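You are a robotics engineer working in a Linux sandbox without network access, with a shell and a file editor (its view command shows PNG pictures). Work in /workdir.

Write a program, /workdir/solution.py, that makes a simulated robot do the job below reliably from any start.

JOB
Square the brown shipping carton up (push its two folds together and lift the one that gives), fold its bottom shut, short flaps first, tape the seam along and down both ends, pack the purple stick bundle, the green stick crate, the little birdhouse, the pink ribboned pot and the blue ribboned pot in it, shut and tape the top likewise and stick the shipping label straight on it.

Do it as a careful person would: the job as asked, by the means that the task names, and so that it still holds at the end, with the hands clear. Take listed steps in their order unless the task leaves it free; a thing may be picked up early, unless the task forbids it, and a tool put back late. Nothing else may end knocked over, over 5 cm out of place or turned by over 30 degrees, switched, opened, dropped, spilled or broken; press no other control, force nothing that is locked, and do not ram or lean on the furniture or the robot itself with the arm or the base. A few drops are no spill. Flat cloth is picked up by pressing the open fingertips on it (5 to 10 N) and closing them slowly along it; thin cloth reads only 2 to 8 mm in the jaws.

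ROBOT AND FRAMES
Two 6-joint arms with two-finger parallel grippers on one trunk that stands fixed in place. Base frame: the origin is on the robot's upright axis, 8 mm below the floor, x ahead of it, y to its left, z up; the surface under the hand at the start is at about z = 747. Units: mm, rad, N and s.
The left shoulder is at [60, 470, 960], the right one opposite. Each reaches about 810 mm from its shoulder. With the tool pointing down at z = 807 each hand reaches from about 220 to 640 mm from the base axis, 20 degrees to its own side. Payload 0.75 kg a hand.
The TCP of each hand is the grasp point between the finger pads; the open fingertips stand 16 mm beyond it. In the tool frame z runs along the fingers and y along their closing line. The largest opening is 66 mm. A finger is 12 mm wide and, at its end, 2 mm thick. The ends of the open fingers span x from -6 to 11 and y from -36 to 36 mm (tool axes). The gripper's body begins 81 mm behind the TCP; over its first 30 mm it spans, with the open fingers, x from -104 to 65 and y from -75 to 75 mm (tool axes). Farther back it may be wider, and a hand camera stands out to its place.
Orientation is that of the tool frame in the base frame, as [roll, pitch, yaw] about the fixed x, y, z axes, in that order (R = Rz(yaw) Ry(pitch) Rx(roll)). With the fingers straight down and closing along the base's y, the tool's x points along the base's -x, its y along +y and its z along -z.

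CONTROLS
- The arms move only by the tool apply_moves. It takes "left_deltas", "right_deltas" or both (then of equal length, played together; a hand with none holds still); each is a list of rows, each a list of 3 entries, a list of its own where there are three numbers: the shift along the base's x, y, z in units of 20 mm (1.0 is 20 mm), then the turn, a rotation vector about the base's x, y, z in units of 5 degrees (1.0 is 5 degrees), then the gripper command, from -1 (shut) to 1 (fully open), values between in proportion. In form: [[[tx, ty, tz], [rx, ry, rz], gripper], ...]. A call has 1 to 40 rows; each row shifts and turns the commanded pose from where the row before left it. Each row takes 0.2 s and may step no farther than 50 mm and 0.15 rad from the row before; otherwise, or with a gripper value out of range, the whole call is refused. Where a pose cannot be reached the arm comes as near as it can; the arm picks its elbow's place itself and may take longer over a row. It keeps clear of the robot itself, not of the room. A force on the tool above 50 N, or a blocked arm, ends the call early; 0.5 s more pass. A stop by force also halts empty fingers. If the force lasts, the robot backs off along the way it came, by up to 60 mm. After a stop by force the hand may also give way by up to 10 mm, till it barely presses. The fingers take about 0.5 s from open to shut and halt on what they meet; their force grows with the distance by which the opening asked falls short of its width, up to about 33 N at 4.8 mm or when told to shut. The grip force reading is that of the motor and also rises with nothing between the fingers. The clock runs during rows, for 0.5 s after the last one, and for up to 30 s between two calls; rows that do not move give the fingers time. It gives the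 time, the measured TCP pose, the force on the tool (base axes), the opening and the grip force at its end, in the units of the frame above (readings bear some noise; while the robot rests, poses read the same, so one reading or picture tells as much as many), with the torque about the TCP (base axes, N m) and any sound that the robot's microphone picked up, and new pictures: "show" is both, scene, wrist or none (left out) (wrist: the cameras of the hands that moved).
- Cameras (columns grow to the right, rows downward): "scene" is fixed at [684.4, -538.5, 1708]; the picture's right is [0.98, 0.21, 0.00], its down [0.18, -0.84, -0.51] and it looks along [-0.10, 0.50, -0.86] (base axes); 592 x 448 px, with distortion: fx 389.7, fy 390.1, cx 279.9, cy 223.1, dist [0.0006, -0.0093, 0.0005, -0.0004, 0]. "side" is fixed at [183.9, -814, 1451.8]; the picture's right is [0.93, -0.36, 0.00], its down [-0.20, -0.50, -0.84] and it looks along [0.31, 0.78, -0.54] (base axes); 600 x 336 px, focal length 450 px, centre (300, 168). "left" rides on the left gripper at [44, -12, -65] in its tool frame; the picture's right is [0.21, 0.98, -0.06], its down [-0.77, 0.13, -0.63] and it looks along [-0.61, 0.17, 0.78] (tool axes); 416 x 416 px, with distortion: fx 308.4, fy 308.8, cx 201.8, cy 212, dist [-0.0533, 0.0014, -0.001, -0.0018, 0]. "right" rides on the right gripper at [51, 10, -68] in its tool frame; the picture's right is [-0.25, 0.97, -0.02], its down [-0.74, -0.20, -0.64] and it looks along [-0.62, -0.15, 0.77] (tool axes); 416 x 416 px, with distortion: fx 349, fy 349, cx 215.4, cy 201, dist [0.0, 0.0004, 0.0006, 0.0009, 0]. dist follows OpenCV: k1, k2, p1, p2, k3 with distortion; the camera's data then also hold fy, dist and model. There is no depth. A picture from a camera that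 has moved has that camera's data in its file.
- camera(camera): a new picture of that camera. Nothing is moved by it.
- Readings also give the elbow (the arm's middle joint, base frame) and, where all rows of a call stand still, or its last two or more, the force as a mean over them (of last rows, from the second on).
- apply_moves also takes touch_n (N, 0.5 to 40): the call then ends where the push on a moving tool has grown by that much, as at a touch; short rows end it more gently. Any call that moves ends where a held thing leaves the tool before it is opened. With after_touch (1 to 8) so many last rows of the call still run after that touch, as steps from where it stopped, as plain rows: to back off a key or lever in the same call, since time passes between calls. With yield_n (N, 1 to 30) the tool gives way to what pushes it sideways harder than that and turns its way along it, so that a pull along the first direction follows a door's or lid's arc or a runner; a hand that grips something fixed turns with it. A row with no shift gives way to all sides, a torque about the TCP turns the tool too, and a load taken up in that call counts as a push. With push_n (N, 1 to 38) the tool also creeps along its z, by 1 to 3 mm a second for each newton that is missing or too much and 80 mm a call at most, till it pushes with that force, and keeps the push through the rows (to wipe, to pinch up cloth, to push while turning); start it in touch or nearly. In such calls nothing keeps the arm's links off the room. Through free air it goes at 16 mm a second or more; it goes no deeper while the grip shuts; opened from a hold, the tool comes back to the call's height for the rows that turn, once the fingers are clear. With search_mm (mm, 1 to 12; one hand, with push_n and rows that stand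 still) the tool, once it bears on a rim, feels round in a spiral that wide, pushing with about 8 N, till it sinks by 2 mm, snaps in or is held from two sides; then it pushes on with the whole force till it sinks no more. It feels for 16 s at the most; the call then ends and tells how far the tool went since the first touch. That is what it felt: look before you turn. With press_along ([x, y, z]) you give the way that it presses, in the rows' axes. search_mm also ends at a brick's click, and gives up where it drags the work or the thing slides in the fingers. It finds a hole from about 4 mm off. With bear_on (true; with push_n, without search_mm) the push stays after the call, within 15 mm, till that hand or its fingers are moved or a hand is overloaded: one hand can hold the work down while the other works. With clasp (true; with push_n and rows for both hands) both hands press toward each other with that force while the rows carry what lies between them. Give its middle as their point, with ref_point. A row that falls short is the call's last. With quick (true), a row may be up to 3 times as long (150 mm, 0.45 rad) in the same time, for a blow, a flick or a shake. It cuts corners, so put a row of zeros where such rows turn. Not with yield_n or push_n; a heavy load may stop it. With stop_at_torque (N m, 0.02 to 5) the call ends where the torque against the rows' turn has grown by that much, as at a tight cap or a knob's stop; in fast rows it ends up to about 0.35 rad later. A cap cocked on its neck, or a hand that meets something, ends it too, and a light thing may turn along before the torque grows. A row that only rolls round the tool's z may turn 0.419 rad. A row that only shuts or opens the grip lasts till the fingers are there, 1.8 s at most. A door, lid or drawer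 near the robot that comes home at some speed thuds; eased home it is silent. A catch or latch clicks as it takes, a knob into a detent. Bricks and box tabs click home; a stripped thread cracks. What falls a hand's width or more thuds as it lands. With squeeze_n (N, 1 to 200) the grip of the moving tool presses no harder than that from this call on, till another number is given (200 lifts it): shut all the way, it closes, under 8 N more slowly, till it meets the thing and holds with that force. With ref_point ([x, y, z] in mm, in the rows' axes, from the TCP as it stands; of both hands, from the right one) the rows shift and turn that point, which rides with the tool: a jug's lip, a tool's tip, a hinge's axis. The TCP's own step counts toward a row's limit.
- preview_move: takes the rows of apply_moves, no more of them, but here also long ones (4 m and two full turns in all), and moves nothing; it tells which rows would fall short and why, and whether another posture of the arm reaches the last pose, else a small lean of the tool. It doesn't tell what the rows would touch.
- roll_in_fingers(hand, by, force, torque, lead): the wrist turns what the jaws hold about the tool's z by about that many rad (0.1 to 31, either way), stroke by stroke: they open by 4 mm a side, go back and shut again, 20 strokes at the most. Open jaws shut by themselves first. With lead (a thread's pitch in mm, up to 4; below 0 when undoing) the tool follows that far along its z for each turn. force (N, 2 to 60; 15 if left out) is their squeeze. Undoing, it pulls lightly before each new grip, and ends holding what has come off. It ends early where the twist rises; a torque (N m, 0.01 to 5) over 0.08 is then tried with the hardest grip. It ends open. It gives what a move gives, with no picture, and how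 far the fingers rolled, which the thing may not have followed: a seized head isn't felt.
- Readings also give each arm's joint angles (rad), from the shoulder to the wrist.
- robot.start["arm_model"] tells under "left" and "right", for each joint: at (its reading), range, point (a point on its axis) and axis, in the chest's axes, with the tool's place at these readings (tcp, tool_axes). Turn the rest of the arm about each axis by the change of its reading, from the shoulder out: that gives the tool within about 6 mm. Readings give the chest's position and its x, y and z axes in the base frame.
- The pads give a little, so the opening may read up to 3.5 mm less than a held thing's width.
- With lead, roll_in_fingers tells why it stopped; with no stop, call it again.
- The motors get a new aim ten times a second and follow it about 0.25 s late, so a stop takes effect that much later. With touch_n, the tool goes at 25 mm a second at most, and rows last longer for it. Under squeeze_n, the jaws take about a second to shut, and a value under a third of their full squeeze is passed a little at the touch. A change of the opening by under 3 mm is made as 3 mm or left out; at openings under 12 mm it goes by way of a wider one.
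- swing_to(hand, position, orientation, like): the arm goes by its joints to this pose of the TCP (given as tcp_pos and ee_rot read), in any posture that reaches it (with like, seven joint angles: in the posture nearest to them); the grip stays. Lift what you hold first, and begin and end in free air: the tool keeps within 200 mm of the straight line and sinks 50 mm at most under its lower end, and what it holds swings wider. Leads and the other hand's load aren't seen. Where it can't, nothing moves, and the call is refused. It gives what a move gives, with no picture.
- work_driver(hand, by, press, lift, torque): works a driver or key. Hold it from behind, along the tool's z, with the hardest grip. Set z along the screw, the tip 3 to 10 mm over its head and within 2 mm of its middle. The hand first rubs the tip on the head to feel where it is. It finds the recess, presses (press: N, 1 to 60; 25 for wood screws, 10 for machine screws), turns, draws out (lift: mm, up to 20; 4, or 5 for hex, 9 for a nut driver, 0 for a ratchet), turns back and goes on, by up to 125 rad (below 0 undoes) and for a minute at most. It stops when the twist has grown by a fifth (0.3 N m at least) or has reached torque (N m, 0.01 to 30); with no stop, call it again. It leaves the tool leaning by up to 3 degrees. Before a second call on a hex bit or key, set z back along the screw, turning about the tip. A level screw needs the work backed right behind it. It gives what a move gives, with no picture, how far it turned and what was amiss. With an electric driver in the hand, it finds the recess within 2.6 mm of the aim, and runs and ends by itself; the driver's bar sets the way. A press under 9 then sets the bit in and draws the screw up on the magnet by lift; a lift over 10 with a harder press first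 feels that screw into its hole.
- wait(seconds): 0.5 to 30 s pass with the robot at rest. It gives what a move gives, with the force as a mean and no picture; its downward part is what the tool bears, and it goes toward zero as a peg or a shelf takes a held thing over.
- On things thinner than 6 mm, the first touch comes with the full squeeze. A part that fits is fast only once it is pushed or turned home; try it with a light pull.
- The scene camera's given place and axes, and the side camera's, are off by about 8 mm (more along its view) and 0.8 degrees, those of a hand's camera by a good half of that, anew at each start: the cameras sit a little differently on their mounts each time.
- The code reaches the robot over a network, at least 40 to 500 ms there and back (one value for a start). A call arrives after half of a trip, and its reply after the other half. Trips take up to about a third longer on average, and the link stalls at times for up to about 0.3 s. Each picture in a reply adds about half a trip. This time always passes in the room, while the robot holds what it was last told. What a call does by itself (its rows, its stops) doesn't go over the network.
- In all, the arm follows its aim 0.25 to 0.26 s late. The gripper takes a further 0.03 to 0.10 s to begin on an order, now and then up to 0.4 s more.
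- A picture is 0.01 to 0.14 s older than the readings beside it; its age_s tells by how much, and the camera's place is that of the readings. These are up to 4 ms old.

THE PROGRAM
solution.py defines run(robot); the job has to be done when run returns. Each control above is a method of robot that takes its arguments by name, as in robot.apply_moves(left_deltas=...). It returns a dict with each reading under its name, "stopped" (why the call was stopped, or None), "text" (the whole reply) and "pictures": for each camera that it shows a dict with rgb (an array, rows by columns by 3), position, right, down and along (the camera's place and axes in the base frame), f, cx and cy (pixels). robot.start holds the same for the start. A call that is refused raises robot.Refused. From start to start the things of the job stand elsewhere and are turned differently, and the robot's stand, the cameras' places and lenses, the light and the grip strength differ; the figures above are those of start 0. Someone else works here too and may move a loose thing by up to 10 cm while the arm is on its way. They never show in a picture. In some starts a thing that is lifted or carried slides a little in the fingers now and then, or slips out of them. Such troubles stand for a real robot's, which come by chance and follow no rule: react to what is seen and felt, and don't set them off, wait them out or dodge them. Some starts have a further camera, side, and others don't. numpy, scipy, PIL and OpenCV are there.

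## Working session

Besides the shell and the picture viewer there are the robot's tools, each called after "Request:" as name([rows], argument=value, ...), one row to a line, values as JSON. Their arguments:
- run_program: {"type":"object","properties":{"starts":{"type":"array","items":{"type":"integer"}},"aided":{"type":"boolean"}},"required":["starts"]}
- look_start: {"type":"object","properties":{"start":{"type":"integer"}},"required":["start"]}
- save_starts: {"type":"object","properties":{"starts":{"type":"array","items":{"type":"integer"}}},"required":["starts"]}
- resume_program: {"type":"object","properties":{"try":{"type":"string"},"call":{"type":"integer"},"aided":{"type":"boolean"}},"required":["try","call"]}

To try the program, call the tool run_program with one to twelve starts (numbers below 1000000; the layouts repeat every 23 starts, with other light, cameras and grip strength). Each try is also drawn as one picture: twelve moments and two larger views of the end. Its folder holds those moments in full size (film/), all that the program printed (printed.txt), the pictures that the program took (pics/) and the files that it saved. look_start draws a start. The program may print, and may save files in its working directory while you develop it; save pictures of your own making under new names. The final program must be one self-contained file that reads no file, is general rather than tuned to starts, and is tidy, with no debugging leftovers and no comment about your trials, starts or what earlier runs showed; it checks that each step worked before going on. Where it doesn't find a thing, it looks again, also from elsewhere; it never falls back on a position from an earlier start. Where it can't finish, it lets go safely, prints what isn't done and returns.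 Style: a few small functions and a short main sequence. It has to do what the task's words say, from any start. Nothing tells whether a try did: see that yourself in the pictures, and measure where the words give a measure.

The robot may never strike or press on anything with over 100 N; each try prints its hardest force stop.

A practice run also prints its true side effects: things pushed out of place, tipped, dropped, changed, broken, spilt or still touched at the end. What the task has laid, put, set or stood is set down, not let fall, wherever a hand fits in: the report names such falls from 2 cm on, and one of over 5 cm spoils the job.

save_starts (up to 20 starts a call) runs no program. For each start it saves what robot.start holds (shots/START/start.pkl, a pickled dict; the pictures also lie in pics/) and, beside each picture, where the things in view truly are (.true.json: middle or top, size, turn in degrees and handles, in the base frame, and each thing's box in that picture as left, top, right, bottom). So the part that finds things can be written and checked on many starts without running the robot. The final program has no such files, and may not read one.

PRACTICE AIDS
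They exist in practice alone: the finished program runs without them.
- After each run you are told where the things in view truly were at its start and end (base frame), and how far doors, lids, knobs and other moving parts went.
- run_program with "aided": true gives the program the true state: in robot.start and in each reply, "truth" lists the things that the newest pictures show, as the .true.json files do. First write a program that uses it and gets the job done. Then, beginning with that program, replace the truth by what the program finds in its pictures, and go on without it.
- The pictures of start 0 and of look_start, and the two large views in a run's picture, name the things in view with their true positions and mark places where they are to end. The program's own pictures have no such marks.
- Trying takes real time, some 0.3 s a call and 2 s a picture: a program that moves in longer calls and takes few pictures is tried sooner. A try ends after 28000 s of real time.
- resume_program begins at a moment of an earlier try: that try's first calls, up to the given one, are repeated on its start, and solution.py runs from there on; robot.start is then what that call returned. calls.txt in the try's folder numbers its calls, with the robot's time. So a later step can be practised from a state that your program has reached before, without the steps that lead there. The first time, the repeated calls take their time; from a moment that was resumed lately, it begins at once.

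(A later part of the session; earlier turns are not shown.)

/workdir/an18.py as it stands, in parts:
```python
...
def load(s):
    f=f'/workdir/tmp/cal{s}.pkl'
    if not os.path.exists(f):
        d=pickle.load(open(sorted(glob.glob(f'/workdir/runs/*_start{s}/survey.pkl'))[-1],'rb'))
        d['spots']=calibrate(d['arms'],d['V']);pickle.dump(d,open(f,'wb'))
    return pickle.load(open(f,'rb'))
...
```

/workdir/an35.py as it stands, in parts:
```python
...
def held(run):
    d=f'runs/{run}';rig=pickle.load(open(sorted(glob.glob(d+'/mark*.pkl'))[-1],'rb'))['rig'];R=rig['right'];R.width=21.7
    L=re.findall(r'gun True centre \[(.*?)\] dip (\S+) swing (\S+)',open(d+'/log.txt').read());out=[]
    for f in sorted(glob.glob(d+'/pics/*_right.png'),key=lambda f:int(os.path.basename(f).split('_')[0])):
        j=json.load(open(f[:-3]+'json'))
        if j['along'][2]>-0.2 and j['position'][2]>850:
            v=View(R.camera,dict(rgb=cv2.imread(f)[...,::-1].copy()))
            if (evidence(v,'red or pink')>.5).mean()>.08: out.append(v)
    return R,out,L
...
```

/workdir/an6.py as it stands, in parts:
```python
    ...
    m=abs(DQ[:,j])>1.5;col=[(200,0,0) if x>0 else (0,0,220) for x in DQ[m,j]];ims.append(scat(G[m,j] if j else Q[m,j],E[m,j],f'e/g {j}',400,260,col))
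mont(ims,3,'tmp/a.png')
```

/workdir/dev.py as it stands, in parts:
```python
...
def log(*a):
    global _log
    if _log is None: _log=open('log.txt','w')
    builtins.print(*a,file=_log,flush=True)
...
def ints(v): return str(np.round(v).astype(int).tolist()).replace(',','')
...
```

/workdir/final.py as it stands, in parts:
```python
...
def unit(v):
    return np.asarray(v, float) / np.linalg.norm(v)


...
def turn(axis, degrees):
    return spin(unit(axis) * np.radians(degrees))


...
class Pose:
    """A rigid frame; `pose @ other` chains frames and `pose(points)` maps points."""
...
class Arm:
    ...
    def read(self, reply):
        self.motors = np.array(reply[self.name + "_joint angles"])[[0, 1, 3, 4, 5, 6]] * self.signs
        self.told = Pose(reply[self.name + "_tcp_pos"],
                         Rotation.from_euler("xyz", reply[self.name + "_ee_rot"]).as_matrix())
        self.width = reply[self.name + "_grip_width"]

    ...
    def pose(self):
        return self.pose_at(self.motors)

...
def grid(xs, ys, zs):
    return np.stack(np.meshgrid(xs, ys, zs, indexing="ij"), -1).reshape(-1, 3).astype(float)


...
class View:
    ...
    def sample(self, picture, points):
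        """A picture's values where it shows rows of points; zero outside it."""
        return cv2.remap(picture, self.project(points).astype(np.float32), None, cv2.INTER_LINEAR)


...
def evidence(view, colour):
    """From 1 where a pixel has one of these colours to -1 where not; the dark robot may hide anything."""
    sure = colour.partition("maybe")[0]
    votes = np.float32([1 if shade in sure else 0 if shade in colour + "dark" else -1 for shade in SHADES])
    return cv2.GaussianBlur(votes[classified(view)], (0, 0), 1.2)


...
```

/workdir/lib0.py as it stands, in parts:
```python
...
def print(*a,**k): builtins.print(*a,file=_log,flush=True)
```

View /workdir/runs/106_start46/box1068.jpg

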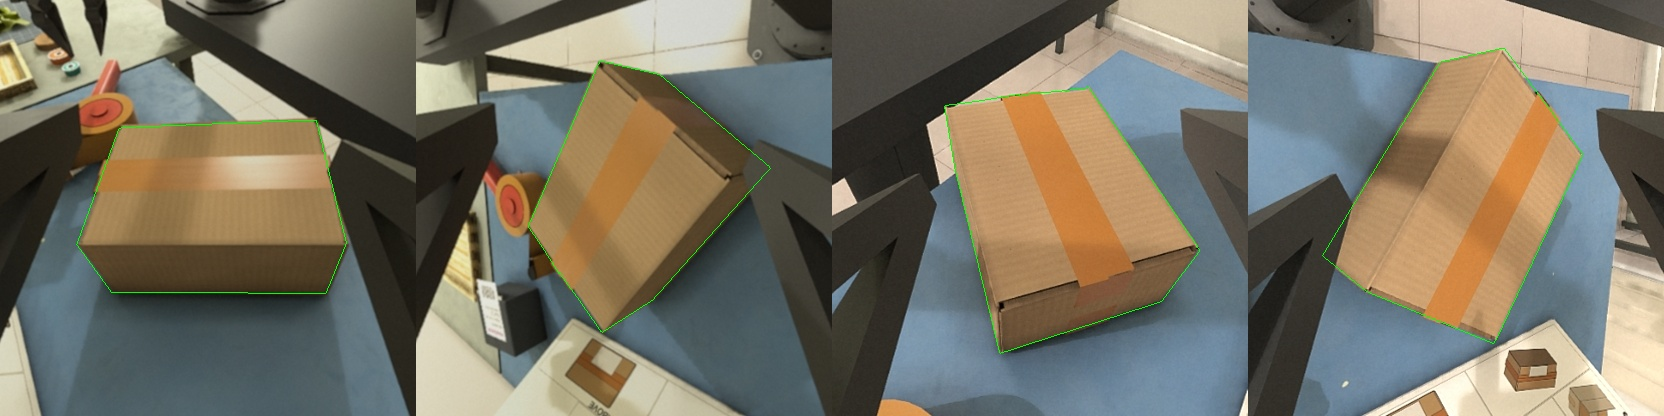

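```bash
cd /workdir && grep -n -A22 '^def see_shut' src/*.py | cut -d- -f3- | cut -c1-200; grep -n -A32 '^def view_carton' src/e_sight.py | cut -c1-200; ls runs/106_start46/film runs/106_start46/*.png
```

```text
src/h_fold.py:140:def see_shut(rig, arms):
    views = see_carton(rig, rig.carton.but(upper=SHUT), arms, (0, 1, 0, 1, 0))
    expect(rig.carton.upper.min() > 75, "the long flaps are not shut")
    return views
216:def view_carton(rig, guess, arms):
217-    middle = guess.bulk()[0].pose.p
218-    rig.carton, rig.room["carton"] = guess, guess.bulk()
219-    return [view for arm, (ahead, aside) in product(arms, ((120, 220), (-80, 250))) for view in look(
220-        rig, arm, middle, [middle + (ahead - less, (aside + less / 2) * arm.side, 300 - less) for less in (0, 40, 80)])]
221-
222-
223-def see_carton(rig, guess, arms, loose=(0, 1, 1, 1, 1), others=()):
224-    """Finds the carton near a guess, or near one of some others, and notes it; returns these hands' views of it."""
225-    views = view_carton(rig, guess, arms)
226-    box, fit = max((fit_carton(views, one, loose) for one in (guess, *others)), key=lambda option: option[1]);carton_log(rig,guess,box,fit,views)
227-    expect(fit > (0.85 if box.upper.min() < 75 else 0.75), "the carton does not stand as it should")
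228-    rig.carton, rig.room["carton"] = box, box.bulk()
229-    return views
230-
231-
232-def reach_carton(rig, ways):
233-    """Brings hands to the start of their ways and makes sure that the carton is still where it was seen."""
234-    rig.travel(ways)
235-    views = [snap(rig, arm) for arm in ways];carton_log(rig,rig.carton,rig.carton,likeness(views, CARDBOARD, rig.carton.panels()),views,'near')
236-    expect(likeness(views, CARDBOARD, rig.carton.panels()) > 0.6, "the carton is not where it was")
237-
238-
239-def table_top(views, flat):
240-    """The space over the table, as a block whose middle lies in the table's surface."""
241-    spots, votes = chart(views, "table pale brown purple green pink blue red", flat.p[2])
242-    patches = ndimage.label(ndimage.binary_opening(ndimage.gaussian_filter(votes, 1) > 0, iterations=3))[0]
243-    bare = (patches == np.bincount(patches[patches > 0]).argmax()) & (chart(views, "table", flat.p[2])[1] > 0)
244-    middle, size, yaw = cv2.minAreaRect(spots[ndimage.binary_opening(bare, iterations=2)][:, :2].astype(np.float32))
245-    return Block(level(*middle, flat.p[2], yaw), (*size, 300))
246-
247-
248-def leaning_board(views, spots, table):
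runs/106_start46/film.png

runs/106_start46/film:
00_0s.png
01_68s.png
02_180s.png
03_294s.png
04_482s.png
05_738s.png
06_1136s.png
07_1374s.png
08_1696s.png
09_2087s.png
10_2795s.png
11_3023s.png
```

```bash
cd /workdir && cat > an33.py <<'E'
import sys,pickle,glob,re
import numpy as np, cv2
from lib import *
E
ls *.py | tr '\n' ' '; sed -n 1,30p an31.py; grep -n -A14 'def carton_log' dev.py
```

```text
an1.py an10.py an11.py an12.py an13.py an14.py an15.py an16.py an17.py an18.py an19.py an2.py an20.py an21.py an22.py an23.py an24.py an25.py an26.py an27.py an28.py an29.py an3.py an30.py an31.py an32.py an33.py an34.py an35.py an36.py an4.py an5.py an6.py an7.py an8.py an9.py brief.py build.py cam.py dev.py ed.py ex1.py final.py jf.py jq.py lib0.py mk.py mont.py res.py solution.py whole.py zoom.py from dev import *
rig=setup(FakeRobot(0));R=rig.right
load=(0.3,GUN_GRIP.inv(X*10))
tq=lambda q:abs(joint_torque(q,load,Z*0,TIP)[0][1])
for q in ([89,56,60,73,-57,-113],[17,44,73,-65,-50,87],[19,43,75,-64,-50,86]): print(tq(np.radians(q)))
for x,y,yaw in [(380,-40,48),(380,-45,46),(395,-35,58)]:
  for z in (52,136):
    box=Carton(level(x,y,740+z,yaw));out=[]
    for s in rolling(box,[UP_FIRST_END[1],UP_FIRST_END[3],TO_MIDDLE[-1],TO_LAST_END[1],ONTO_LAST_END[0],DOWN_LAST_END[-1],TEARING_OFF[0],TEARING_OFF[1]]):
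        out.append(tq(R.postures(s.to)[0]))
    print(x,y,yaw,z,np.array(out))
101:def carton_log(rig,guess,box,fit,views,tag=""):
102-    n=rig.robot.n;log(n,"near %.2f"%fit) if tag else log(n,'box',ints(box.pose.p),'moved',ints((box.pose.p-guess.pose.p)[:2]),'%.0f'%(box.pose@guess.pose.inv).yaw,'shear %.0f'%box.shear,ints(box.upper),'%.2f'%fit,len(views))
103-    if 'gauge' in T and views and not tag:
104-        W=[t['centre']+T['gauge']['g'] for k,t in T.items() if (k=='carton' or k.endswith('wall')) and t['n']>n-12]
105-        log('     true',*[f"{short(k)}={v['now']:.0f}" for k,v in sorted(T.items(),key=lambda kv:kv[0].split()[1:]+['blfr'.find(kv[0][0])*'x']) if 'now' in v and abs(v['now'])>1.5 and short(k) not in('lw','rw')],'walls off',*[ints(min((box.wall(i).p-w for i in range(4)),key=np.linalg.norm)) for w in W])
106-    ims=[]
107-    for v in views:
108-        im=v.rgb.copy();cv2.drawContours(im,cv2.findContours(silhouette(v,box.panels()),cv2.RETR_LIST,cv2.CHAIN_APPROX_NONE)[0],-1,(0,255,0),1);ims.append(im)
109-    if ims: cv2.imwrite(f'box{n:04d}.jpg',np.hstack(ims)[...,::-1]);pickle.dump((views,guess,box),open(f'box{n:04d}.pkl','wb'))
110-def keep(rig,V,spots): pickle.dump(dict(V=V,T=T,arms=rig.arms,spots=spots),open('survey.pkl','wb'))
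111-def fake(rig): return isinstance(rig.robot._r,FakeRobot)
112-def gun_in_hand(rig):
113-    if fake(rig) or 'gauge' not in T: return
114-    rig.robot.camera(camera='right');g=T['red tape gun'];P=(rig.right.pose@GUN_GRIP.inv).inv;c,h=P(np.array([g['centre'],g['handles'][0]])+T['gauge']['g']);d=c-h
115-    log('      gun',g['n']==rig.robot.n,'centre',ints(c),'dip %.0f swing %.0f'%(np.degrees(np.arctan2(d[2],d[0])),np.degrees(np.arctan2(d[1],d[0]))-10.4))
```

```bash
cd /workdir && cat > an33.py <<'E'
from dev import *
import re,glob,pickle,sys
rows=[]
for d in sorted(glob.glob('runs/106_start*')):
    L=open(d+'/log.txt').read().split('\n')
    cnt=0
    for i,l in enumerate(L):
        if l.startswith('tints'):
            cnt+=1
            if cnt>2: break
            n=[int(x.split()[0]) for x in L[i-3:i] if ' box ' in x][-1]
            views,guess,box=pickle.load(open(f'{d}/box{n:04d}.pkl','rb'))
            ims=[]
            for end in (-1,1):
                spot=box.pose@Pose((0,end*(HALF_LENGTH+2),LID),turn(X,-90*end))
                v=max(views,key=lambda v:unit(v.pose.p-spot.p)@spot.R[:,2])
                c=unit(v.pose.p-spot.p)@spot.R[:,2]
                P=np.array([[(x,end*(HALF_LENGTH+2),LID-z) for x in range(-70,71)] for z in range(-10,80)],float)
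                im=np.ascontiguousarray(v.sample(v.rgb,box.pose(P))).astype(float)
                im=np.clip(im*150/np.median(im[...,0]),0,255).astype(np.uint8)
                cv2.putText(im,f'{d[-2:]} {n} {c:.2f}',(2,86),0,0.4,(255,255,255))
                ims.append(im)
            rows.append(np.hstack(ims+[np.zeros((90,8,3),np.uint8)]))
while len(rows)%4: rows.append(rows[0]*0)
cv2.imwrite('tmp/a.png',cv2.resize(np.vstack([np.hstack(rows[i:i+4]) for i in range(0,len(rows),4)]),None,fx=1.5,fy=1.5)[...,::-1])
E
python3 an33.py
```

```text
(no output)
```

View /workdir/tmp/a.png

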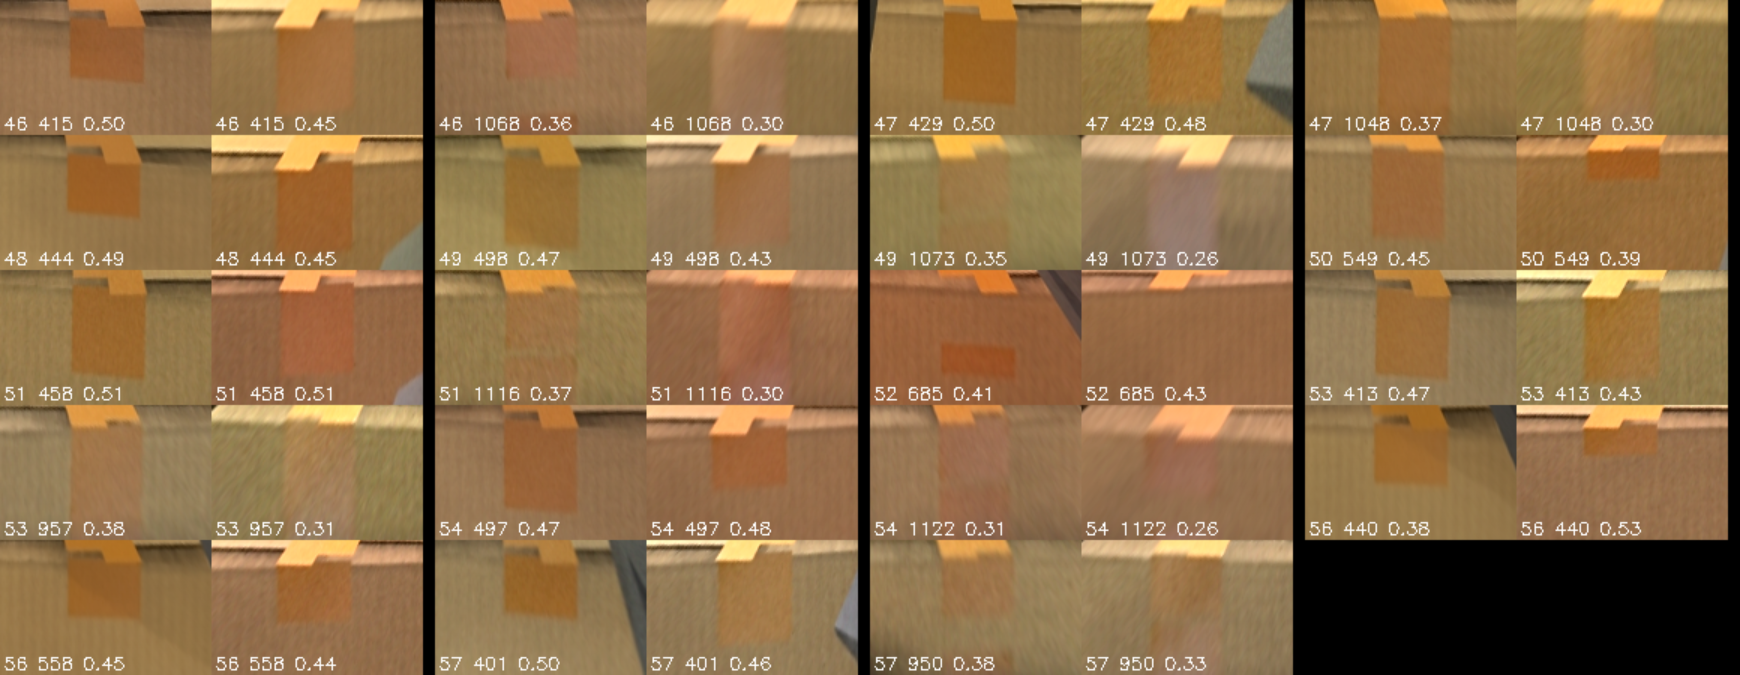

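```bash
cd /workdir && cat > an34.py <<'E'
from dev import *
import re,glob,pickle,sys
def tints(views, box,w):
    spots = [Pose((0, along, LID)) for along in range(-108, 109, 12)]
    spots += [Pose((0, end * (HALF_LENGTH + 2), LID - down), turn(X, -90 * end)) for end in (-1, 1) for down in (18, 30)]
    patches = np.array([grid(x + np.arange(-8, 9, 2), range(-5, 6), (0,)) for x in (-12, 12, -40, 40)])
    tints = np.zeros(len(spots))-1
    for (k, spot), view in product(enumerate(box.pose @ spot for spot in spots), views):
        if unit(view.pose.p - spot.p) @ spot.R[:, 2] > 0.2:
            clear = view.sample(evidence(view, "brown pale red"), spot(patches)).min(1) > 0.5
            tint = np.log(view.sample(view.rgb, spot(patches)).mean(1) + 1) @ w
            tints[k] = max(tints[k], *np.where(clear[:2] * clear[2:],(tint[:2] - tint[2:]),-1))
    return tints
for d in sorted(glob.glob('runs/106_start*')+glob.glob('runs/094_start*')):
    L=open(d+'/log.txt').read().split('\n')
    cnt=0
    for i,l in enumerate(L):
        if l.startswith('tints'):
            cnt+=1
            if cnt>2: break
            n=[int(x.split()[0]) for x in L[i-3:i] if ' box ' in x][-1]
            views,guess,box=pickle.load(open(f'{d}/box{n:04d}.pkl','rb'))
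            print(d[5:],n,*[(int(t[:19].min()*100),ints(t[19:]*100)) for t in (tints(views,box,w) for w in ((1,0,-1),(1,-1,0)))])
E
python3 an34.py; sed -n '/mark 348/,$p' runs/106_start50/log.txt | cut -c1-200 | head -90
```

```text
094_start35 430 (68, '[59 57 27 24]') (21, '[23 23 16 16]')
094_start35 947 (0, '[44 40 19 14]') (0, '[21 20 15 14]')
094_start36 409 (63, '[61 60 23 19]') (17, '[19 19 12 11]')
094_start37 435 (75, '[40 39 43 36]') (20, '[19 18 18 16]')
094_start38 412 (59, '[77 76 37 30]') (15, '[20 20 16 15]')
094_start38 929 (57, '[63 60 16 16]') (15, '[19 19 13 12]')
094_start39 474 (62, '[46 46 42 37]') (19, '[20 20 16 16]')
094_start39 1109 (61, '[38 33 18 16]') (20, '[19 18 14 13]')
094_start41 383 (68, '[46 44 78 74]') (19, '[19 19 22 21]')
094_start41 894 (71, '[48 46 50 42]') (19, '[20 20 19 17]')
094_start42 437 (76, '[65 61 21 20]') (20, '[23 22 15 14]')
094_start43 420 (69, '[100 94 27 22]') (19, '[25 24 13 13]')
094_start43 942 (72, '[64 60 18 16]') (20, '[20 20 12 12]')
106_start46 415 (55, '[45 47 39 30]') (19, '[20 19 17 15]')
106_start46 1068 (56, '[14 13 -1 -3]') (21, '[13 13 8 7]')
106_start47 429 (76, '[74 72 43 40]') (18, '[20 20 17 16]')
106_start47 1048 (77, '[28 27 17 14]') (18, '[15 14 11 11]')
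106_start48 444 (54, '[68 68 57 45]') (19, '[27 26 21 20]')
106_start49 498 (63, '[48 47 44 32]') (17, '[18 17 19 16]')
106_start49 1073 (62, '[17 14 -6 -13]') (16, '[12 11 6 3]')
106_start50 549 (65, '[31 30 33 1]') (19, '[18 18 13 1]')
106_start51 458 (65, '[54 52 25 24]') (19, '[21 20 16 16]')
106_start51 1116 (66, '[19 16 17 15]') (19, '[13 12 14 13]')
106_start52 685 (73, '[1 0 0 0]') (20, '[0 0 0 0]')
106_start53 413 (69, '[55 55 65 55]') (19, '[20 20 21 19]')
106_start53 957 (70, '[29 27 12 11]') (19, '[16 15 12 11]')
106_start54 497 (61, '[40 40 41 34]') (18, '[20 20 18 17]')
106_start54 1122 (62, '[9 8 8 1]') (19, '[12 11 11 9]')
106_start56 440 (79, '[54 52 49 3]') (20, '[19 19 15 0]')
106_start56 558 (78, '[53 53 52 43]') (18, '[19 18 16 14]')
106_start57 401 (53, '[71 70 35 30]') (16, '[23 22 13 12]')
106_start57 950 (57, '[22 19 29 22]') (17, '[13 13 13 12]')
== mark 348 3 standing it up 40s clock 778
358 near 0.95
   pinch 2.3 2.5
369 box [380 -28 871] moved [0 0] -1 shear 0 [-1 55 -2 95] 0.98 2
     true lbf=51 rbf=99 bw=92 walls off [3 -5 -1] [1 -3 -1] [-1 0 -1] [1 -3 -1]
407 box [414 -30 871] moved [34 -2] 16 shear 0 [90 90 90 90] 0.98 2
     true bbf=90 lbf=90 fbf=90 rbf=90 ftf=2 bw=91 walls off [1 1 -1] [0 1 -1] [-1 3 -1]
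413 saw tape gun [424 -383 764] -15 0.84 err [-1 2]
   lag [-0.4 -0.9  1.2]
418 grip tape gun right 21.6
      gun True centre [1 -1 -3] dip -2 swing -0
  ~ 430 heard: rip
   roller [-3 -127 -2]
  ~ 434 heard: snap, rip
  ~ 435 heard: rip, rip, rip
   roller [-9 -42 14]
  ~ 436 heard: rip, rip
   roller [-10 23 14]
  ~ 442 heard: rip, rip
  ~ 443 heard: rip, rip
   roller [-9 156 5]
   roller [-4 130 -13]
   roller [-4 122 -13]
   roller [-3 113 -15]
TROUBLE no tape comes off the roll ['run_tape90', 'lay_tape58', 'expect_tape47', 'expect23']
== mark 452 trouble
  ~ 454 heard: snap
462 saw tape gun [429 -382 764] -15 0.84 err [2 0]
470 box [416 -31 871] moved [2 -2] 0 shear 0 [90 90 87 90] 0.98 2
     true bbf=90 lbf=90 fbf=90 rbf=90 ftf=2 bw=91 walls off [0 1 -1] [-1 1 -1] [-1 1 -1]
476 saw tape gun [426 -381 764] -14 0.86 err [-1 1]
   lag [ 1.3 -0.2  0.3]
479 grip tape gun right 21.6
      gun True centre [1 -1 -3] dip -2 swing -0
  ~ 491 heard: rip
  ~ 492 heard: rip
   roller [-10 -127 -3]
  ~ 495 heard: rip
  ~ 496 heard: rip, rip, rip
   roller [-15 -39 15]
  ~ 497 heard: rip, rip
   roller [-17 25 13]
  ~ 504 heard: rip, rip
  ~ 505 heard: rip, rip
   roller [-14 156 7]
  ~ 509 heard: rip
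   roller [-10 131 -14]
   end [0 128 -34]
  ~ 516 heard: snap
      gun True centre [3 1 -4] dip 0 swing -1
back [0 -17] -21
531 saw tape gun [431 -394 764] -15 0.87 err [3 1]
549 box [417 -33 871] moved [1 -2] 0 shear 0 [90 90 86 90] 0.97 4
     true bbf=90 lbf=90 fbf=90 rbf=90 ftf=2 bw=91 walls off [1 -2 -1] [0 -2 -1] [-1 0 -1] [1 -1 -1]
tints [66 67 69 31 30 33 1]
TROUBLE the tape does not cover the seam and both ends ['seal11', 'tape_seam107', 'expect_tape47', 'expect23']
== mark 550 trouble
576 box [417 -34 871] moved [0 0] 0 shear 0 [86 90 85 90] 0.98 4
     true bbf=90 lbf=90 fbf=90 rbf=90 ftf=2 bw=91 walls off [2 -3 -1] [0 -2 -1] [-1 -1 -1] [1 -1 -1]
583 saw tape gun [427 -392 764] -14 0.84 err [-1 2]
   lag [-0.5  1.3 -0.1]
586 grip tape gun right 21.6
      gun True centre [7 -2 -9] dip -1 swing -1
   roller [4 -128 -4]
   roller [5 -118 -1]
  ~ 610 heard: rip
  ~ 611 heard: rip
   roller [6 -110 5]
  ~ 613 heard: rip
  ~ 614 heard: rip
  ~ 615 heard: rip, rip
   roller [-6 -67 -10]
   roller [-5 1 -8]
TROUBLE no tape comes off the roll ['run_tape87', 'lay_tape58', 'expect_tape47', 'expect23']
== mark 617 trouble
  ~ 618 heard: rip
  ~ 619 heard: snap
!! STOP call 623 stopped in row 12 (right hand): the force on the tool passed its limit at 75 N (the readings are from after th
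TROUBLE a hand could not put its load down ['expect23']
== mark 624 trouble
635 saw tape gun [404 -405 764] -60 0.43 err [73 -89]
640 saw+ tape gun [427 -392 764] -14 0.00 err [96 -76]
643 saw+ tape gun [427 -392 764] -14 0.00 err [96 -76]
649 saw+ tape gun [427 -392 764] -14 0.00 err [96 -76]
   unsettled 654 right [0 -1 5] [1 4 -1 1 2] [-1 2 3 0 -1] [1 -3 0 -1 -1] [-1 -2 -4 3 2]
660 box [368 21 871] moved [-50 55] -5 shear 0 [86 90 86 90] 0.98 2
     true bbf=90 lbf=90 fbf=90 rbf=90 ftf=2 bw=91 walls off [1 -2 -1] [-1 -2 -1] [-2 0 -1] [0 0 -1]
665 saw tape gun [399 -419 764] -64 0.46 err [50 -97]
669 saw+ tape gun [359 -228 764] -102 0.77 err [10 95]
TROUBLE the right arm has no room for its work ['run_tape81', 'take_gun29', 'pick_up101', 'approach38', 'plan99', 'choose125']
```

```bash
cd /workdir && cat > tp.py <<'E'
import sys,glob,re
for t in sys.argv[1:]:
  for d in sorted(glob.glob(f'runs/{t}*')):
    out='';box=''
    for l in open(d+'/log.txt'):
        l=l.rstrip()
        if ' box [' in l: box=re.search(r'\[.*?\]',l).group(0)
        if 'grip tape gun' in l:
            if 'r' in out[30:] and '[' in out[35:]: print(out)
            out=f'{d[5:8]}/{d[-2:]} {l.split()[0]} {box} '
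        elif 'heard' in l and out: out+=''.join('r' if w=='rip' else 'S' if w=='snap' else '' for w in re.findall(r'\w+',l))
        elif 'roller' in l or ' end [' in l: out+=re.search(r'\[.*?\]',l).group(0)
        elif ' gun True' in l or ' gun False' in l: out+=' g'+re.search(r'\[.*?\]',l).group(0)+'d'+l.split()[-3]+'s'+l.split()[-1]+' '
        elif 'TROUBLE' in l and 'tape' in l: out+=' !!'
    if '[' in out[35:]: print(out)
E
python3 tp.py 094 106 | cut -c1-230; grep -n -A16 '^def braced' src/f_carry.py; diff src_old7/i_tape.py src/i_tape.py | head -40
```

```text
094/25 532 [361 14 872]  g[5 2 -1]d-10s0 [0 -129 -2][1 -117 1][1 -109 5] !! !!
094/35 363 [389 -36 872]  g[0 2 -2]d-5s1 rr[-1 -130 -4]rrrrrr[-2 22 14]rrrr[-2 156 6]r[2 132 -12]r[1 129 -36]S g[3 -1 1]d-1s-4 
094/35 881 [394 -29 789]  g[-3 2 -4]d-6s1 r[-1 -131 -6]rrrrrr[-2 22 13]rr[-3 155 5]Sr[-1 130 -14]r[0 128 -33]S g[5 -2 -1]d-2s-5  !!
094/35 989 [396 -28 789]  g[-3 2 -3]d-4s0 rr[-1 -129 -5]rrrrrr[-3 22 13]rrrr[-4 154 6]r[-1 130 -13]r[-1 126 -33]S g[1 -1 -1]d-1s-5 
094/36 335 [390 -37 884]  g[0 -1 7]d-0s-0 rr[1 -135 -6]rrrrrr[-2 20 14]rrrrr[-2 157 6]r[1 133 -16][1 133 -34]S g[-1 -1 1]d0s-1 
094/36 875 [382 -21 801]  g[0 -1 6]d-1s0 rr[-1 -136 -8]rrrrrr[-3 20 13]rrrr[-5 156 6]r !! !!S
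094/37 367 [408 -35 872]  g[-2 -3 -6]d-0s-0 rr[1 -131 -4]rrrrrr[-6 22 15]rrrr[-2 158 6]r[0 132 -14][0 131 -33]S g[3 -3 -7]d-0s-4 
094/38 334 [398 -36 878]  g[1 1 -3]d1s-1 rr[0 -135 -5]rrrrrr[-2 21 12]rrrrr[-2 156 4]r[-1 136 -19][0 135 -32]S g[-1 2 -3]d0s-2 
094/38 864 [398 -24 794]  g[-1 -1 -1]d0s-2 rr[-1 -135 -8]rrrrr[-2 20 10]rrrrr[-4 155 7]r[-4 135 -16]r[-3 134 -32]S g[-1 2 -1]d0s-2 
094/39 401 [396 -35 879]  g[-5 -3 -6]d0s0 rr[2 -121 6]rrrrrr[-1 22 8]rrrrr[-2 156 4]r[1 133 -17]r[-1 131 -32]S g[-4 3 -7]d-0s-1 
094/39 1038 [392 -25 795]  g[-5 -4 -1]d1s-0 rr[-2 -132 -8]rrrrrr[-3 21 9]rrrrr[-5 156 5]r[0 136 -16]r[0 134 -33]S g[-3 2 -2]d1s-2 
094/40 579 [409 -30 872]  g[-6 -2 -28]d-49s5 [1 -115 2][0 -103 5][1 -94 11] !!
094/41 314 [393 -26 875]  g[-3 -1 0]d0s1 rr[1 -133 -2]rrrrr[-2 20 11]rrrrr[-2 157 5]r[0 132 -17]r[1 131 -36]S g[-3 2 -2]d-0s-0 
094/41 823 [394 -27 791]  g[2 -2 0]d-0s-0 rr[-2 -132 -6]rrrrrr[-1 21 13]rrrrr[-4 156 5]r[-3 138 -13]rr[-3 133 -36]S g[4 2 -2]d-0s-0 
094/42 368 [394 -38 875]  g[-5 -2 -4]d1s0 rr[-1 -131 -8]rrrrrr[-3 22 8]rrrrr[-5 156 6]r[-2 132 -18][-2 130 -33]S g[-7 -1 -2]d0s-2 
094/43 356 [392 -34 884]  g[-1 -1 -2]d-0s0 rr[-1 -129 -5]rrrrrr[-1 22 15]rrrr[-2 155 6]r[1 132 -12]r[2 129 -35]S g[4 -3 2]d0s-3 
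094/43 875 [398 -26 800]  g[2 -1 0]d-1s1 rr[-2 -130 -5]rrrrrr[-1 22 17]rrrr[-3 155 6]r[0 132 -13]r[0 130 -34]S g[6 -3 4]d1s-4 
094/45 359 [406 -29 876]  g[0 -2 0]d-0s-0 r[1 -126 -1]r[-3 -13 8]S[-2 151 12] !!
094/45 429 [373 152 876]  g[2 -1 -2]d-1s-1 rr[-4 -130 -1]rrr !!S !!
106/46 345 [403 -43 886]  g[2 -1 2]d-0s0 rr[-4 -132 -5]rrrr[-10 -46 12]rr[-5 20 13]rrrrr[-8 156 4]r[-3 135 -14]rr[-1 134 -36]S g[-2 -1 -1]d1s-3 
106/46 1001 [401 -49 802]  g[1 -2 1]d-2s-0 rr[-5 -132 -8]rrrr[-9 -46 15]rr[-7 20 15]rrrrr[-6 154 6]r[-8 136 -12]rr[-4 135 -35]S g[2 -1 -2]d-0s-3  !!
106/46 1116 [401 -48 802]  g[1 -2 0]d-1s-1 rr[-12 -132 -5]rrrr[-13 -46 13]rr[-14 21 13]rrrr[-13 154 5]r[-13 135 -15]r[-2 134 -34]S g[-1 -1 -4]d0s-2  !!
106/46 1225 [401 -48 802]  g[4 -1 -6]d-4s1 [2 -133 -5]rr[2 -125 -4][2 -45 22] !!SrS
106/46 1285 [401 -48 802]  g[0 -1 1]d-1s-1 r[-19 -134 -5][-20 -45 18] !!S
106/46 1335 [401 -48 802]  g[-2 -2 0]d-0s-0 rr[-4 -132 -6]rrrr[-7 -46 14]rr[-9 20 12]rrrrr[-8 154 6]r[-6 136 -14]r[-4 135 -34]S g[-3 0 -5]d0s-2  !!
106/47 357 [398 -38 885]  g[0 1 0]d0s-0 rr[-5 -131 -4]rrrr[-9 -43 13]rr[-5 20 14]rrrrr[-7 157 6]r[-5 134 -15]rr[-1 132 -34]S g[2 0 5]d0s-3 
106/47 981 [402 -48 801]  g[0 1 -1]d-1s1 rr[-6 -129 -6]rrrr[-7 -43 13]rr[-9 20 12]rrrr[-5 156 6]r[-6 134 -17]r[-3 132 -35]S g[1 0 2]d-0s-3 
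106/48 376 [400 -39 874]  g[-4 -1 1]d-1s0 rr[-4 -130 -2]rrr[-10 -44 11]rr[-5 22 11]rrrrr[-7 155 3]r[-2 129 -14]r[2 127 -35]S g[2 1 -1]d0s-6 
106/49 426 [411 -38 887]  g[0 -4 3]d1s-1 rr[-4 -133 -6]rrrr[-8 -44 14]rr[-4 19 14]rrrrr[-6 156 6]r[-4 134 -17][1 132 -33]rS g[1 0 0]d0s-1 
106/49 1007 [405 -52 804]  g[-1 -4 1]d0s-0 rr[-4 -130 -7]rrrr[-8 -44 13]rr[-7 20 13]rrrrr[-5 157 7]r[-5 134 -17]r[-1 134 -34]S g[0 -4 -1]d0s-4  !!
106/49 1110 [402 -48 804]  g[0 -5 0]d-1s-0 rr[-12 -128 -6]rrrr[-14 -44 11]rr[-14 19 12]rrrrr[-12 154 6]r[-13 135 -16]r[-1 134 -33]S g[0 -3 -1]d0s-4  !!
106/49 1216 [397 -45 804]  g[0 -3 1]d1s-0 rr[0 -130 -9]rrrr[1 -45 11]rr[-1 19 12]rrrrr[1 155 6]r[1 135 -18]r[-2 134 -35]S g[0 -4 -1]d1s-4  !!
106/49 1322 [393 -43 804]  g[0 -4 2]d1s0 [-20 -130 -8]rr[-20 -118 -5]rrr[-21 -44 13][-22 21 13] !!S
106/49 1372 [378 -35 804]  g[-1 -4 0]d0s-0 rr[-7 -129 -9]rrrr[-10 -46 13]rr[-11 21 13]rrrrr[-7 153 6]r[-6 136 -15]r[-1 134 -34]S g[0 -3 -1]d0s-4  !!
106/50 418 [414 -30 871]  g[1 -1 -3]d-2s-0 r[-3 -127 -2]Srrrr[-9 -42 14]rr[-10 23 14]rrrr[-9 156 5][-4 130 -13][-4 122 -13][-3 113 -15] !!S
106/50 479 [416 -31 871]  g[1 -1 -3]d-2s-0 rr[-10 -127 -3]rrrr[-15 -39 15]rr[-17 25 13]rrrr[-14 156 7]r[-10 131 -14][0 128 -34]S g[3 1 -4]d0s-1  !!
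106/50 586 [417 -34 871]  g[7 -2 -9]d-1s-1 [4 -128 -4][5 -118 -1]rr[6 -110 5]rrrr[-6 -67 -10][-5 1 -8] !!rS !!
106/51 386 [387 -33 865]  g[0 -2 -4]d-1s0 rr[-4 -135 -6]rrrr[-6 -44 14]rr[-4 20 14]rrrr[-7 157 5]r[-2 132 -15]r[3 131 -34]S g[5 -1 3]d1s-1 
106/51 1047 [398 -44 782]  g[-2 -1 -4]d-2s1 rr[-4 -132 -5]rrr[-7 -43 18]rr[-6 21 19]rrrr[-6 155 5]r[-6 135 -16]r[-3 133 -33]S g[8 -3 3]d1s-3 
106/52 606 [383 -14 872]  g[3 1 -4]d1s0 [-9 -126 -2]r[-11 -116 0]Srrr[-15 -42 14]rr[-11 22 13]rrrr[-14 156 7]r[-9 127 -18][1 126 -36]S g[1 3 -5]d1s-1  !!
106/52 728 [393 -19 872]  g[0 2 -1]d-1s1 r[5 -122 2]rrrr[-2 -42 13]rr[0 22 13]rrrrr[3 157 7][3 128 -17][4 120 -16][4 112 -16] !!S
106/52 794 [418 -28 872]  g[5 0 0]d-2s-0 [-17 -119 -3]r[-14 -112 1]Srrr[-21 -41 18][-21 23 17] !!S
106/52 846 [397 -14 872]  g[2 1 -9]d-8s1 [-2 -123 1][-2 -115 2][-1 -94 13] !!
106/53 341 [408 -34 868]  g[-1 -4 -3]d-1s0 rr[-4 -132 -4]rrrr[-9 -44 14]rr[-7 21 14]rrrrr[-7 155 5]r[-5 132 -12]r[0 130 -35]S g[3 -4 1]d0s-3 
106/53 889 [392 -46 785]  g[3 -2 -2]d2s1 rr[-4 -131 -5]rrr[-6 -44 16]rr[-8 21 17]rrrr[-5 156 5]r[-6 134 -15]r[-2 131 -32]S g[8 -5 1]d1s-4 
106/54 430 [394 -38 880]  g[0 1 -4]d1s-0 rr[-4 -129 -3]rrrr[-8 -42 13]rr[-5 20 13]rrrrr[-7 154 7]r[-3 130 -15]r[1 129 -34]S g[-1 4 -6]d1s-1 
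106/54 1048 [403 -56 797]  g[1 1 -2]d-0s-0 rr[-4 -127 -5]rrrr[-7 -43 12]rr[-8 22 12]rrrrr[-8 155 6]r[-10 132 -17]r[-6 131 -35]S g[-2 2 -3]d-0s-1  !!
106/54 1169 [409 -56 797]  g[3 0 -3]d1s-0 rr[-12 -126 -6]rrrr[-15 -43 14]rr[-13 23 14]rrrrr[-11 157 5]r[-11 136 -18]r[0 135 -34]S g[3 0 -3]d1s-6  !!
106/54 1289 [402 -51 797]  g[4 0 1]d1s-1 rr[5 -129 -5]rrrr[1 -43 15]rr[1 21 16]rrrrr[2 156 6]r[1 132 -18]r[-4 131 -34]S g[2 2 0]d1s-2  !!
106/54 1408 [410 -53 797]  g[-1 0 -1]d1s-0 rr[-18 -127 -1]rr[-21 -46 12][-20 19 12] !!S
106/54 1464 [404 -50 797]  g[3 0 -2]d1s-0 rr[-6 -129 -7]rrrr[-7 -44 15]rr[-8 21 15]rrrrr[-6 154 7]r[-9 133 -17]r[-5 131 -34]S g[1 2 -1]d1s-2  !!
106/56 368 [391 -29 884]  g[-3 -4 -4]d-0s-1 rr[-5 -124 4]rrrr[-11 -46 11]rr[-6 20 11]rrrrr[-9 157 5][-4 127 -16][-2 121 -15]r[2 110 -14][5 108 -33]S g[-2 -1 -3]d0s-0  !!
106/56 484 [416 -48 884]  g[-1 -4 -4]d1s-1 r[-10 -118 3]rrrr[-16 -45 11]rr[-14 21 11]rrrrr[-15 156 4]r[-13 130 -17]r[0 131 -33]S g[-1 -1 -3]d1s-1 
106/56 1059 [387 -47 800]  g[-2 -4 -4]d1s-1 rr[-14 -125 -8]rrr[-15 -46 11][-17 19 11] !!S
106/56 1108 [377 -39 800]  g[-2 -4 -3]d1s-0 r[3 -122 2]rrrr[-1 -45 11]rr[-4 18 11]rrrrr[0 156 8]r[2 130 -17]r[-1 129 -33]S g[-2 0 -3]d1s-0 
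106/57 335 [394 -29 871]  g[1 -2 6]d-0s-1 rr[-2 -134 -5]rrrr[-9 -42 14]rr[-6 23 14]rrrrr[-8 155 7]r[-5 136 -16][-1 135 -36]rS g[0 -2 3]d0s-1 
106/57 884 [395 -45 787]  g[0 -2 3]d-1s-0 rr[-5 -133 -7]rrrr[-7 -43 13]rr[-9 22 14]rrr[-7 153 8]r[-5 135 -16]r[-2 135 -34]S g[0 -2 0]d0s-1 
26:def braced(rig, arm, way, speed, push=1):
27-    """Leads one arm along a way, pausing at each step, while the other stays and takes up the sideways push."""
28-    other = rig.other(arm)
29-    for step in steps_of(way):
30-        force = step.force * push
31-        rig.move({arm: Step(step.to, step.grip, force), other: Step(other.aim, None, other.force * Z - force * (X + Y))}, speed)
32-
33-
34-def approach(rig, name, plan):
35-    """Brings hands to the start of the ways planned for a thing's pose, anew if things have moved; returns the ways."""
36-    for _ in range(4):
37-        before = dict(rig.things)
38-        ways = plan(before[name])
39-        rig.travel(ways)
40-        views = [snap(rig, arm) for arm in ways]
41-        if max(apart(see(rig, one, views), before[one]) for one in {name, *strays(rig, views)}) < 15:
42-            ways = {arm: carried_along(way, rig.things[name] @ before[name].inv) for arm, way in ways.items()}
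8c8,9
< TO_MIDDLE = [(-136, 28, -30, 0, 2), (-117, 28, -30, 1, 1), (-115, 15, -28, 1, -6), (-50, 15, 0, 2, -7), (15, 15, 0, 2, -7)]
---
> ONTO_LID = [(-136, 28, -30, 0, 2), (-113, 28, -30, 1, 1), (-111, 15, -28, 1, -6)]
> TO_MIDDLE = [(-50, 15, 0, 2, -7), (15, 15, 0, 2, -7)]
13a15,16
> # Allowances for the gun's head sagging sideways in the fingers; the next one is used once tape has missed the seam.
> SAGS = (4, 11, -3, 18)
29c32
<     rig.go(rig.right, rig.right.goal + Z * 70, speed=80)
---
>     hoist(rig, rig.right)
32c35
< def step_aside(rig, box):
---
> def step_aside(rig):
34c37
<     left = rig.left
---
>     left, box = rig.left, rig.carton
41a45,49
> def expect_tape(rig, laid, complaint):
>     rig.sags.rotate(0 if laid else -1)
>     expect(laid, complaint)
> 
> 
50c58
<     raise Trouble("no tape comes off the roll")
---
>     expect_tape(rig, False, "no tape comes off the roll")
69,71c77,80
<     box, right = rig.carton, rig.right
<     up, half, onward, onto, down, off = way = [
<         rolling(box, rows) for rows in (UP_FIRST_END, TO_MIDDLE, TO_LAST_END, ONTO_LAST_END, DOWN_LAST_END, TEARING_OFF)]
---
>     def roller():
>         return box.pose.inv(right.pose(right.contact)) - Z * LID
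> 
>     box, right = rig.carton.but(pose=rig.carton.pose @ Pose(-X * rig.sags[0])), rig.right
73,80c82,92
```

```bash
cd /workdir && sed -n 1,100p dev.py | cut -c1-260; sed -n 116,200p dev.py | cut -c1-260; cat res.py
```

```text
"""practice helpers: loads src/*.py into one namespace, adds logging and truth"""
import sys,glob,pickle,builtins,time,traceback
for _f in sorted(glob.glob('/workdir/src/*.py')): exec(compile(open(_f).read(),_f,'exec'))
np.set_printoptions(precision=1,suppress=True,linewidth=200)
_log=None
def log(*a):
    global _log
    if _log is None: _log=open('log.txt','w')
    builtins.print(*a,file=_log,flush=True)
DOWN=axes(-Z,-X)
T={}
HALT=[1];KEEP=[1]
class Halt(Exception): pass
def halting(f):
    def g(robot):
        try: f(robot)
        except (Halt,Trouble) as e: log('HALT',repr(e),[l.lineno for l in traceback.extract_tb(e.__traceback__)])
    return g
class Spy:
    def __init__(s,robot): s._r=robot;s.start=robot.start;s.Refused=robot.Refused;s.n=0;s.upd(robot.start);s.last=robot.start
    def upd(s,r):
        for x in r.get('truth') or []: T[x['name'].replace('brown shipping carton ','').replace('brown shipping ','')]=dict(x,n=s.n)
    def __getattr__(s,k):
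        def f(**kw):
            try: r=getattr(s._r,k)(**kw)
            except s.Refused as e: log('REFUSED',k,e,np.degrees(kw.get('like',0)),[np.degrees(s.last[a+'_joint angles']) for a in('left','right')],s.last['text'][-600:]);raise
            s.n+=1;s.upd(r)
            if 'clock' in r: s.last=r
            if r.get('stopped'):
                log('!! STOP call',s.n,r['stopped'][:110])
                if HALT and 'force' in r['stopped']: raise Halt()
            for l in r['text'].split('\n'):
                if any(w in l.lower() for w in('sound','heard','thud','click','micro','short','reach')): log('  ~',s.n,l[:150])
            if k=='camera' and KEEP: pickle.dump(dict(pic=r['pictures'][kw['camera']],read={a:b for a,b in s.last.items() if a not in('pictures','arm_model','truth')},T=dict(T)),open(f"c{s.n:03d}_{kw['camera']}.pkl",'wb'))
            return r
        return f
def short(k): return ''.join(w[0] for w in k.split())
def state(rig,tag='',*pics):
    for p in pics: rig.robot.camera(camera=p)
    c=T.get('carton',{});n=rig.robot.n
    log('##',n,tag,[int(x) for x in c.get('centre',[])],c.get('yaw'),c.get('tilt'),'' if c.get('n')==n else '?',' '.join(f"{short(k)}={v['now']:.0f}{'' if v['n']==n else '?'}" for k,v in sorted(T.items(),key=lambda kv:kv[0].split()[1:]+kv[0].split()) if 'now' 
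def rep(rig,tag='',*arms):
    for a in arms or rig.arms:
        log('  ',rig.robot.n,tag,a.name,a.pose.p,'err',a.pose.p-a.goal.p,'dq',np.degrees(a.motors-a.aim),'w',a.width,'F',rig.robot.last[a.name+'_contact_force'])
CAL={(19,'left'):([.4,-.6,0,-1.8,-1,2.2],[-.7,1.2,-4.3]),(19,'right'):([.2,.4,-.7,-.8,1.1,1.],[1.9,0,-1.0]),(5,'left'):([.7,.4,-.3,-2.2,.9,3],[4.3,2.1,1.7]),(5,'right'):([.2,0,.1,-1.5,3.4,-.4],[11.7,3.3,.4]),(3,'left'):([-1.1,.1,.1,3.7,1.7,-1.2],[7.4,-3.1,.4])
def setup(robot,s=None):
    rig=Rig(Spy(robot))
    for a in rig.arms:
        if s is not None: a.offsets=np.radians(CAL[s,a.name][0]);a.base=Pose(a.mount+CAL[s,a.name][1])
        if robot.start[a.name+'_grip_force']>15: a.grip=0
    return rig
class FakeRobot:
    """kinematics only"""
    class Refused(Exception): pass
    def __init__(s,n):
        import json
        s.start=pickle.load(open(f'/workdir/shots/{n}/start.pkl','rb'));tr=[]
        for f in sorted(glob.glob(f'/workdir/shots/{n}/pics/*.true.json')):
            d=json.load(open(f));tr+=d if isinstance(d,list) else d['things']
        s.start['truth']=tr;s.fake=True
    def __getattr__(s,k):
        return lambda **kw:dict(s.start,stopped=None,text='',truth=[])
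def dry(run,n):
    import os;os.makedirs('/tmp/dry',exist_ok=True);os.chdir('/tmp/dry')
    def note(self,reply):
        self.reply=reply
        for a in self.arms: a.motors=a.aim.copy()
        return reply
    def swing(self,arm,aim,command): arm.aim,arm.command,arm.sure=aim,command,True;arm.motors=aim.copy()
    Rig.note=note;Rig.swing=swing
    try: run(FakeRobot(n))
    finally: print(open('log.txt').read())
def qs(rig,tag=''): log('   q',tag,*[np.degrees(a.aim).round() for a in rig.arms])
def thing(k): 
    t=T[k];log('   T',k,t['n'],t['centre'],t.get('yaw'),t.get('tilt'),t.get('handles',''),t.get('foot_top_z'))
PROBE=['side']
def probe(rig,tag=''):
    if isinstance(rig.robot._r,FakeRobot): return qs(rig,tag)
    if PROBE:
        state(rig,tag,*PROBE);log('      err',*[(a.pose.p-a.goal.p).round() for a in rig.arms],[a.width for a in rig.arms])
def steps(rig,ways,**k):
    for st in zip(*ways.values()): rig.move({a:[s] for a,s in zip(ways,st)},**k);probe(rig)
FLIP=[False]
def mark(rig,tag='',**extra):
    n=rig.robot.n;log('== mark',n,tag)
    pickle.dump(dict(rig={k:v for k,v in vars(rig).items() if k not in('robot','reply')},T=dict(T),extra=extra),open(f'mark{n}.pkl','wb'))
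def resume(robot,tr,n,s='*'):
    d=pickle.load(open(glob.glob(f'/workdir/runs/{tr:03d}_start{s}/mark{n}.pkl')[0],'rb'));T.update(d['T'])
    if isinstance(robot,FakeRobot): robot.start['truth']=[]
    rig=Rig.__new__(Rig);vars(rig).update(d['rig']);rig.robot=Spy(robot);rig.robot.n=n;rig.heard=[];vars(rig).setdefault('sags',deque(SAGS))
    if rig.table and not hasattr(rig,'places'): height=rig.table.pose.p[2];exec(re.search(r'rig.places = .*\n.*',open('/workdir/src/e_sight.py').read())[0])
    return rig,d['extra']
TN={'flat carton':'carton','tape gun':'red tape gun','label':'shipping label'}
def ints(v): return str(np.round(v).astype(int).tolist()).replace(',','')
def seen_log(rig,name,pose,fit,tag=""):
    t=T.get(TN.get(name,name));e=''
    if t and 'centre' in t:
        if name=='flat carton' and 'gauge' not in T: T['gauge']=dict(g=pose.p-t['centre']+Z*1.8)
        e='err '+ints((pose.p-t['centre']-T['gauge']['g'])[:2+(name=='label')])
    log(rig.robot.n,'saw'+tag,name,ints(pose.p),round(pose.yaw),'%.2f'%fit,e)
def stowed_log(rig,arm,name):
    if fake(rig) or 'gauge' not in T: return
    rig.robot.camera(camera=arm.name);t=T[name];log('   stowed',t['n']==rig.robot.n,ints(t['centre']+T['gauge']['g']-rig.things[name].p),'tilt',t.get('tilt'))
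def job(rig,first=0,last=99):
    for k,(what,step) in list(enumerate(JOB))[first:last]:
        t=time.time();persist(rig,step,rig.arms);mark(rig,f'{k} {what} %.0fs clock %.0f'%(time.time()-t,rig.robot.last['clock']))
def blind():
    """dry runs: kinematics only, things are where they are thought to be"""
    g=globals()
    def note(self,reply):
        self.reply=reply
        for a in self.arms: a.motors=a.aim.copy();a.width=a.grip or 21
        self.heard=['rip']
        return reply
    def swing(self,arm,aim,command): arm.aim,arm.command,arm.sure=aim,command,True;arm.motors=aim.copy()
    Rig.note=note;Rig.swing=swing;g['snap']=lambda rig,arm:None;g['probe']=lambda *a:0;g['see']=lambda rig,name,views=():rig.things[name]
    g['fit_carton']=lambda v,b,l:(b,1);g['fit_thing']=lambda v,n,s:(s[0],1,1);g['locate']=lambda v,n,s,r:(s,1);g['seen_log']=lambda *a:0;g['carton_log']=lambda rig,a,b,f,v,t=0:t or len(v) in(2,4) or log('   views',len(v));g['likeness']=lambda *a:1;g['strays']=
    for k in THINGS: THINGS[k]=THINGS[k]._replace(widths=(-1,99))
def trouble_log(rig):
    e=sys.exc_info()[1];TROUBLES.append(e)
    log('TROUBLE',e,[l.name+str(l.lineno) for l in traceback.extract_tb(e.__traceback__)][1:]);rig.robot.camera(camera='scene');mark(rig,'trouble')
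    if len(TROUBLES)>MOST[0]: raise Halt()
TROUBLES=[];MOST=[5]
View.opening=66
def stepwise():
    """braced moves step by step with forces logged"""
    g=globals();old=g['braced']
    def braced(rig,arm,way,*a,**pace):
        for step in steps_of(way):
            old(rig,arm,step,*a,**pace);probe(rig);log('      err F',*[ints(rig.robot.last[a.name+'_contact_force']) for a in rig.arms])
    g['braced']=braced
def dump(rig,x): pickle.dump(x,open(f'dump{rig.robot.n}.pkl','wb'))

def centred_log(rig,arm,name):
    if fake(rig): return
    e=(arm.pose.p-arm.goal.p)@arm.pose.R
    if name not in GOODS: return log('   lag',e)
    pose,fit,_=fit_thing([View(arm.camera, rig.robot.camera(camera=arm.name)["pictures"][arm.name])],name,[rig.things[name]]);log('   lag',e,'centred %.1f'%arm.pose.inv(pose.p)[1])
SETTLE=[]
def settle_log(rig,off,k):
    if k==0: SETTLE.clear()
    a=off[0];SETTLE.append(ints(np.degrees(a.motors-a.aim)[:5]*10))
    if k==3 and np.linalg.norm(a.pose.p-a.goal.p)>3: log('   unsettled',rig.robot.n,a.name,ints(a.pose.p-a.goal.p),*SETTLE)
"""res.py TRY START MARK 'code' : writes a solution.py that resumes"""
import sys
t,s,n,code=sys.argv[1:5]
open('/workdir/solution.py','w').write(f'''import sys; sys.path.insert(0,'/workdir')
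from dev import *
import dev
KEEP.clear();PROBE[:]=[]
@halting
def run(robot):
    rig=resume(robot,{t},{n},{s})[0]
'''+''.join('    '+l+'\n' for l in code.split('\n')))
```

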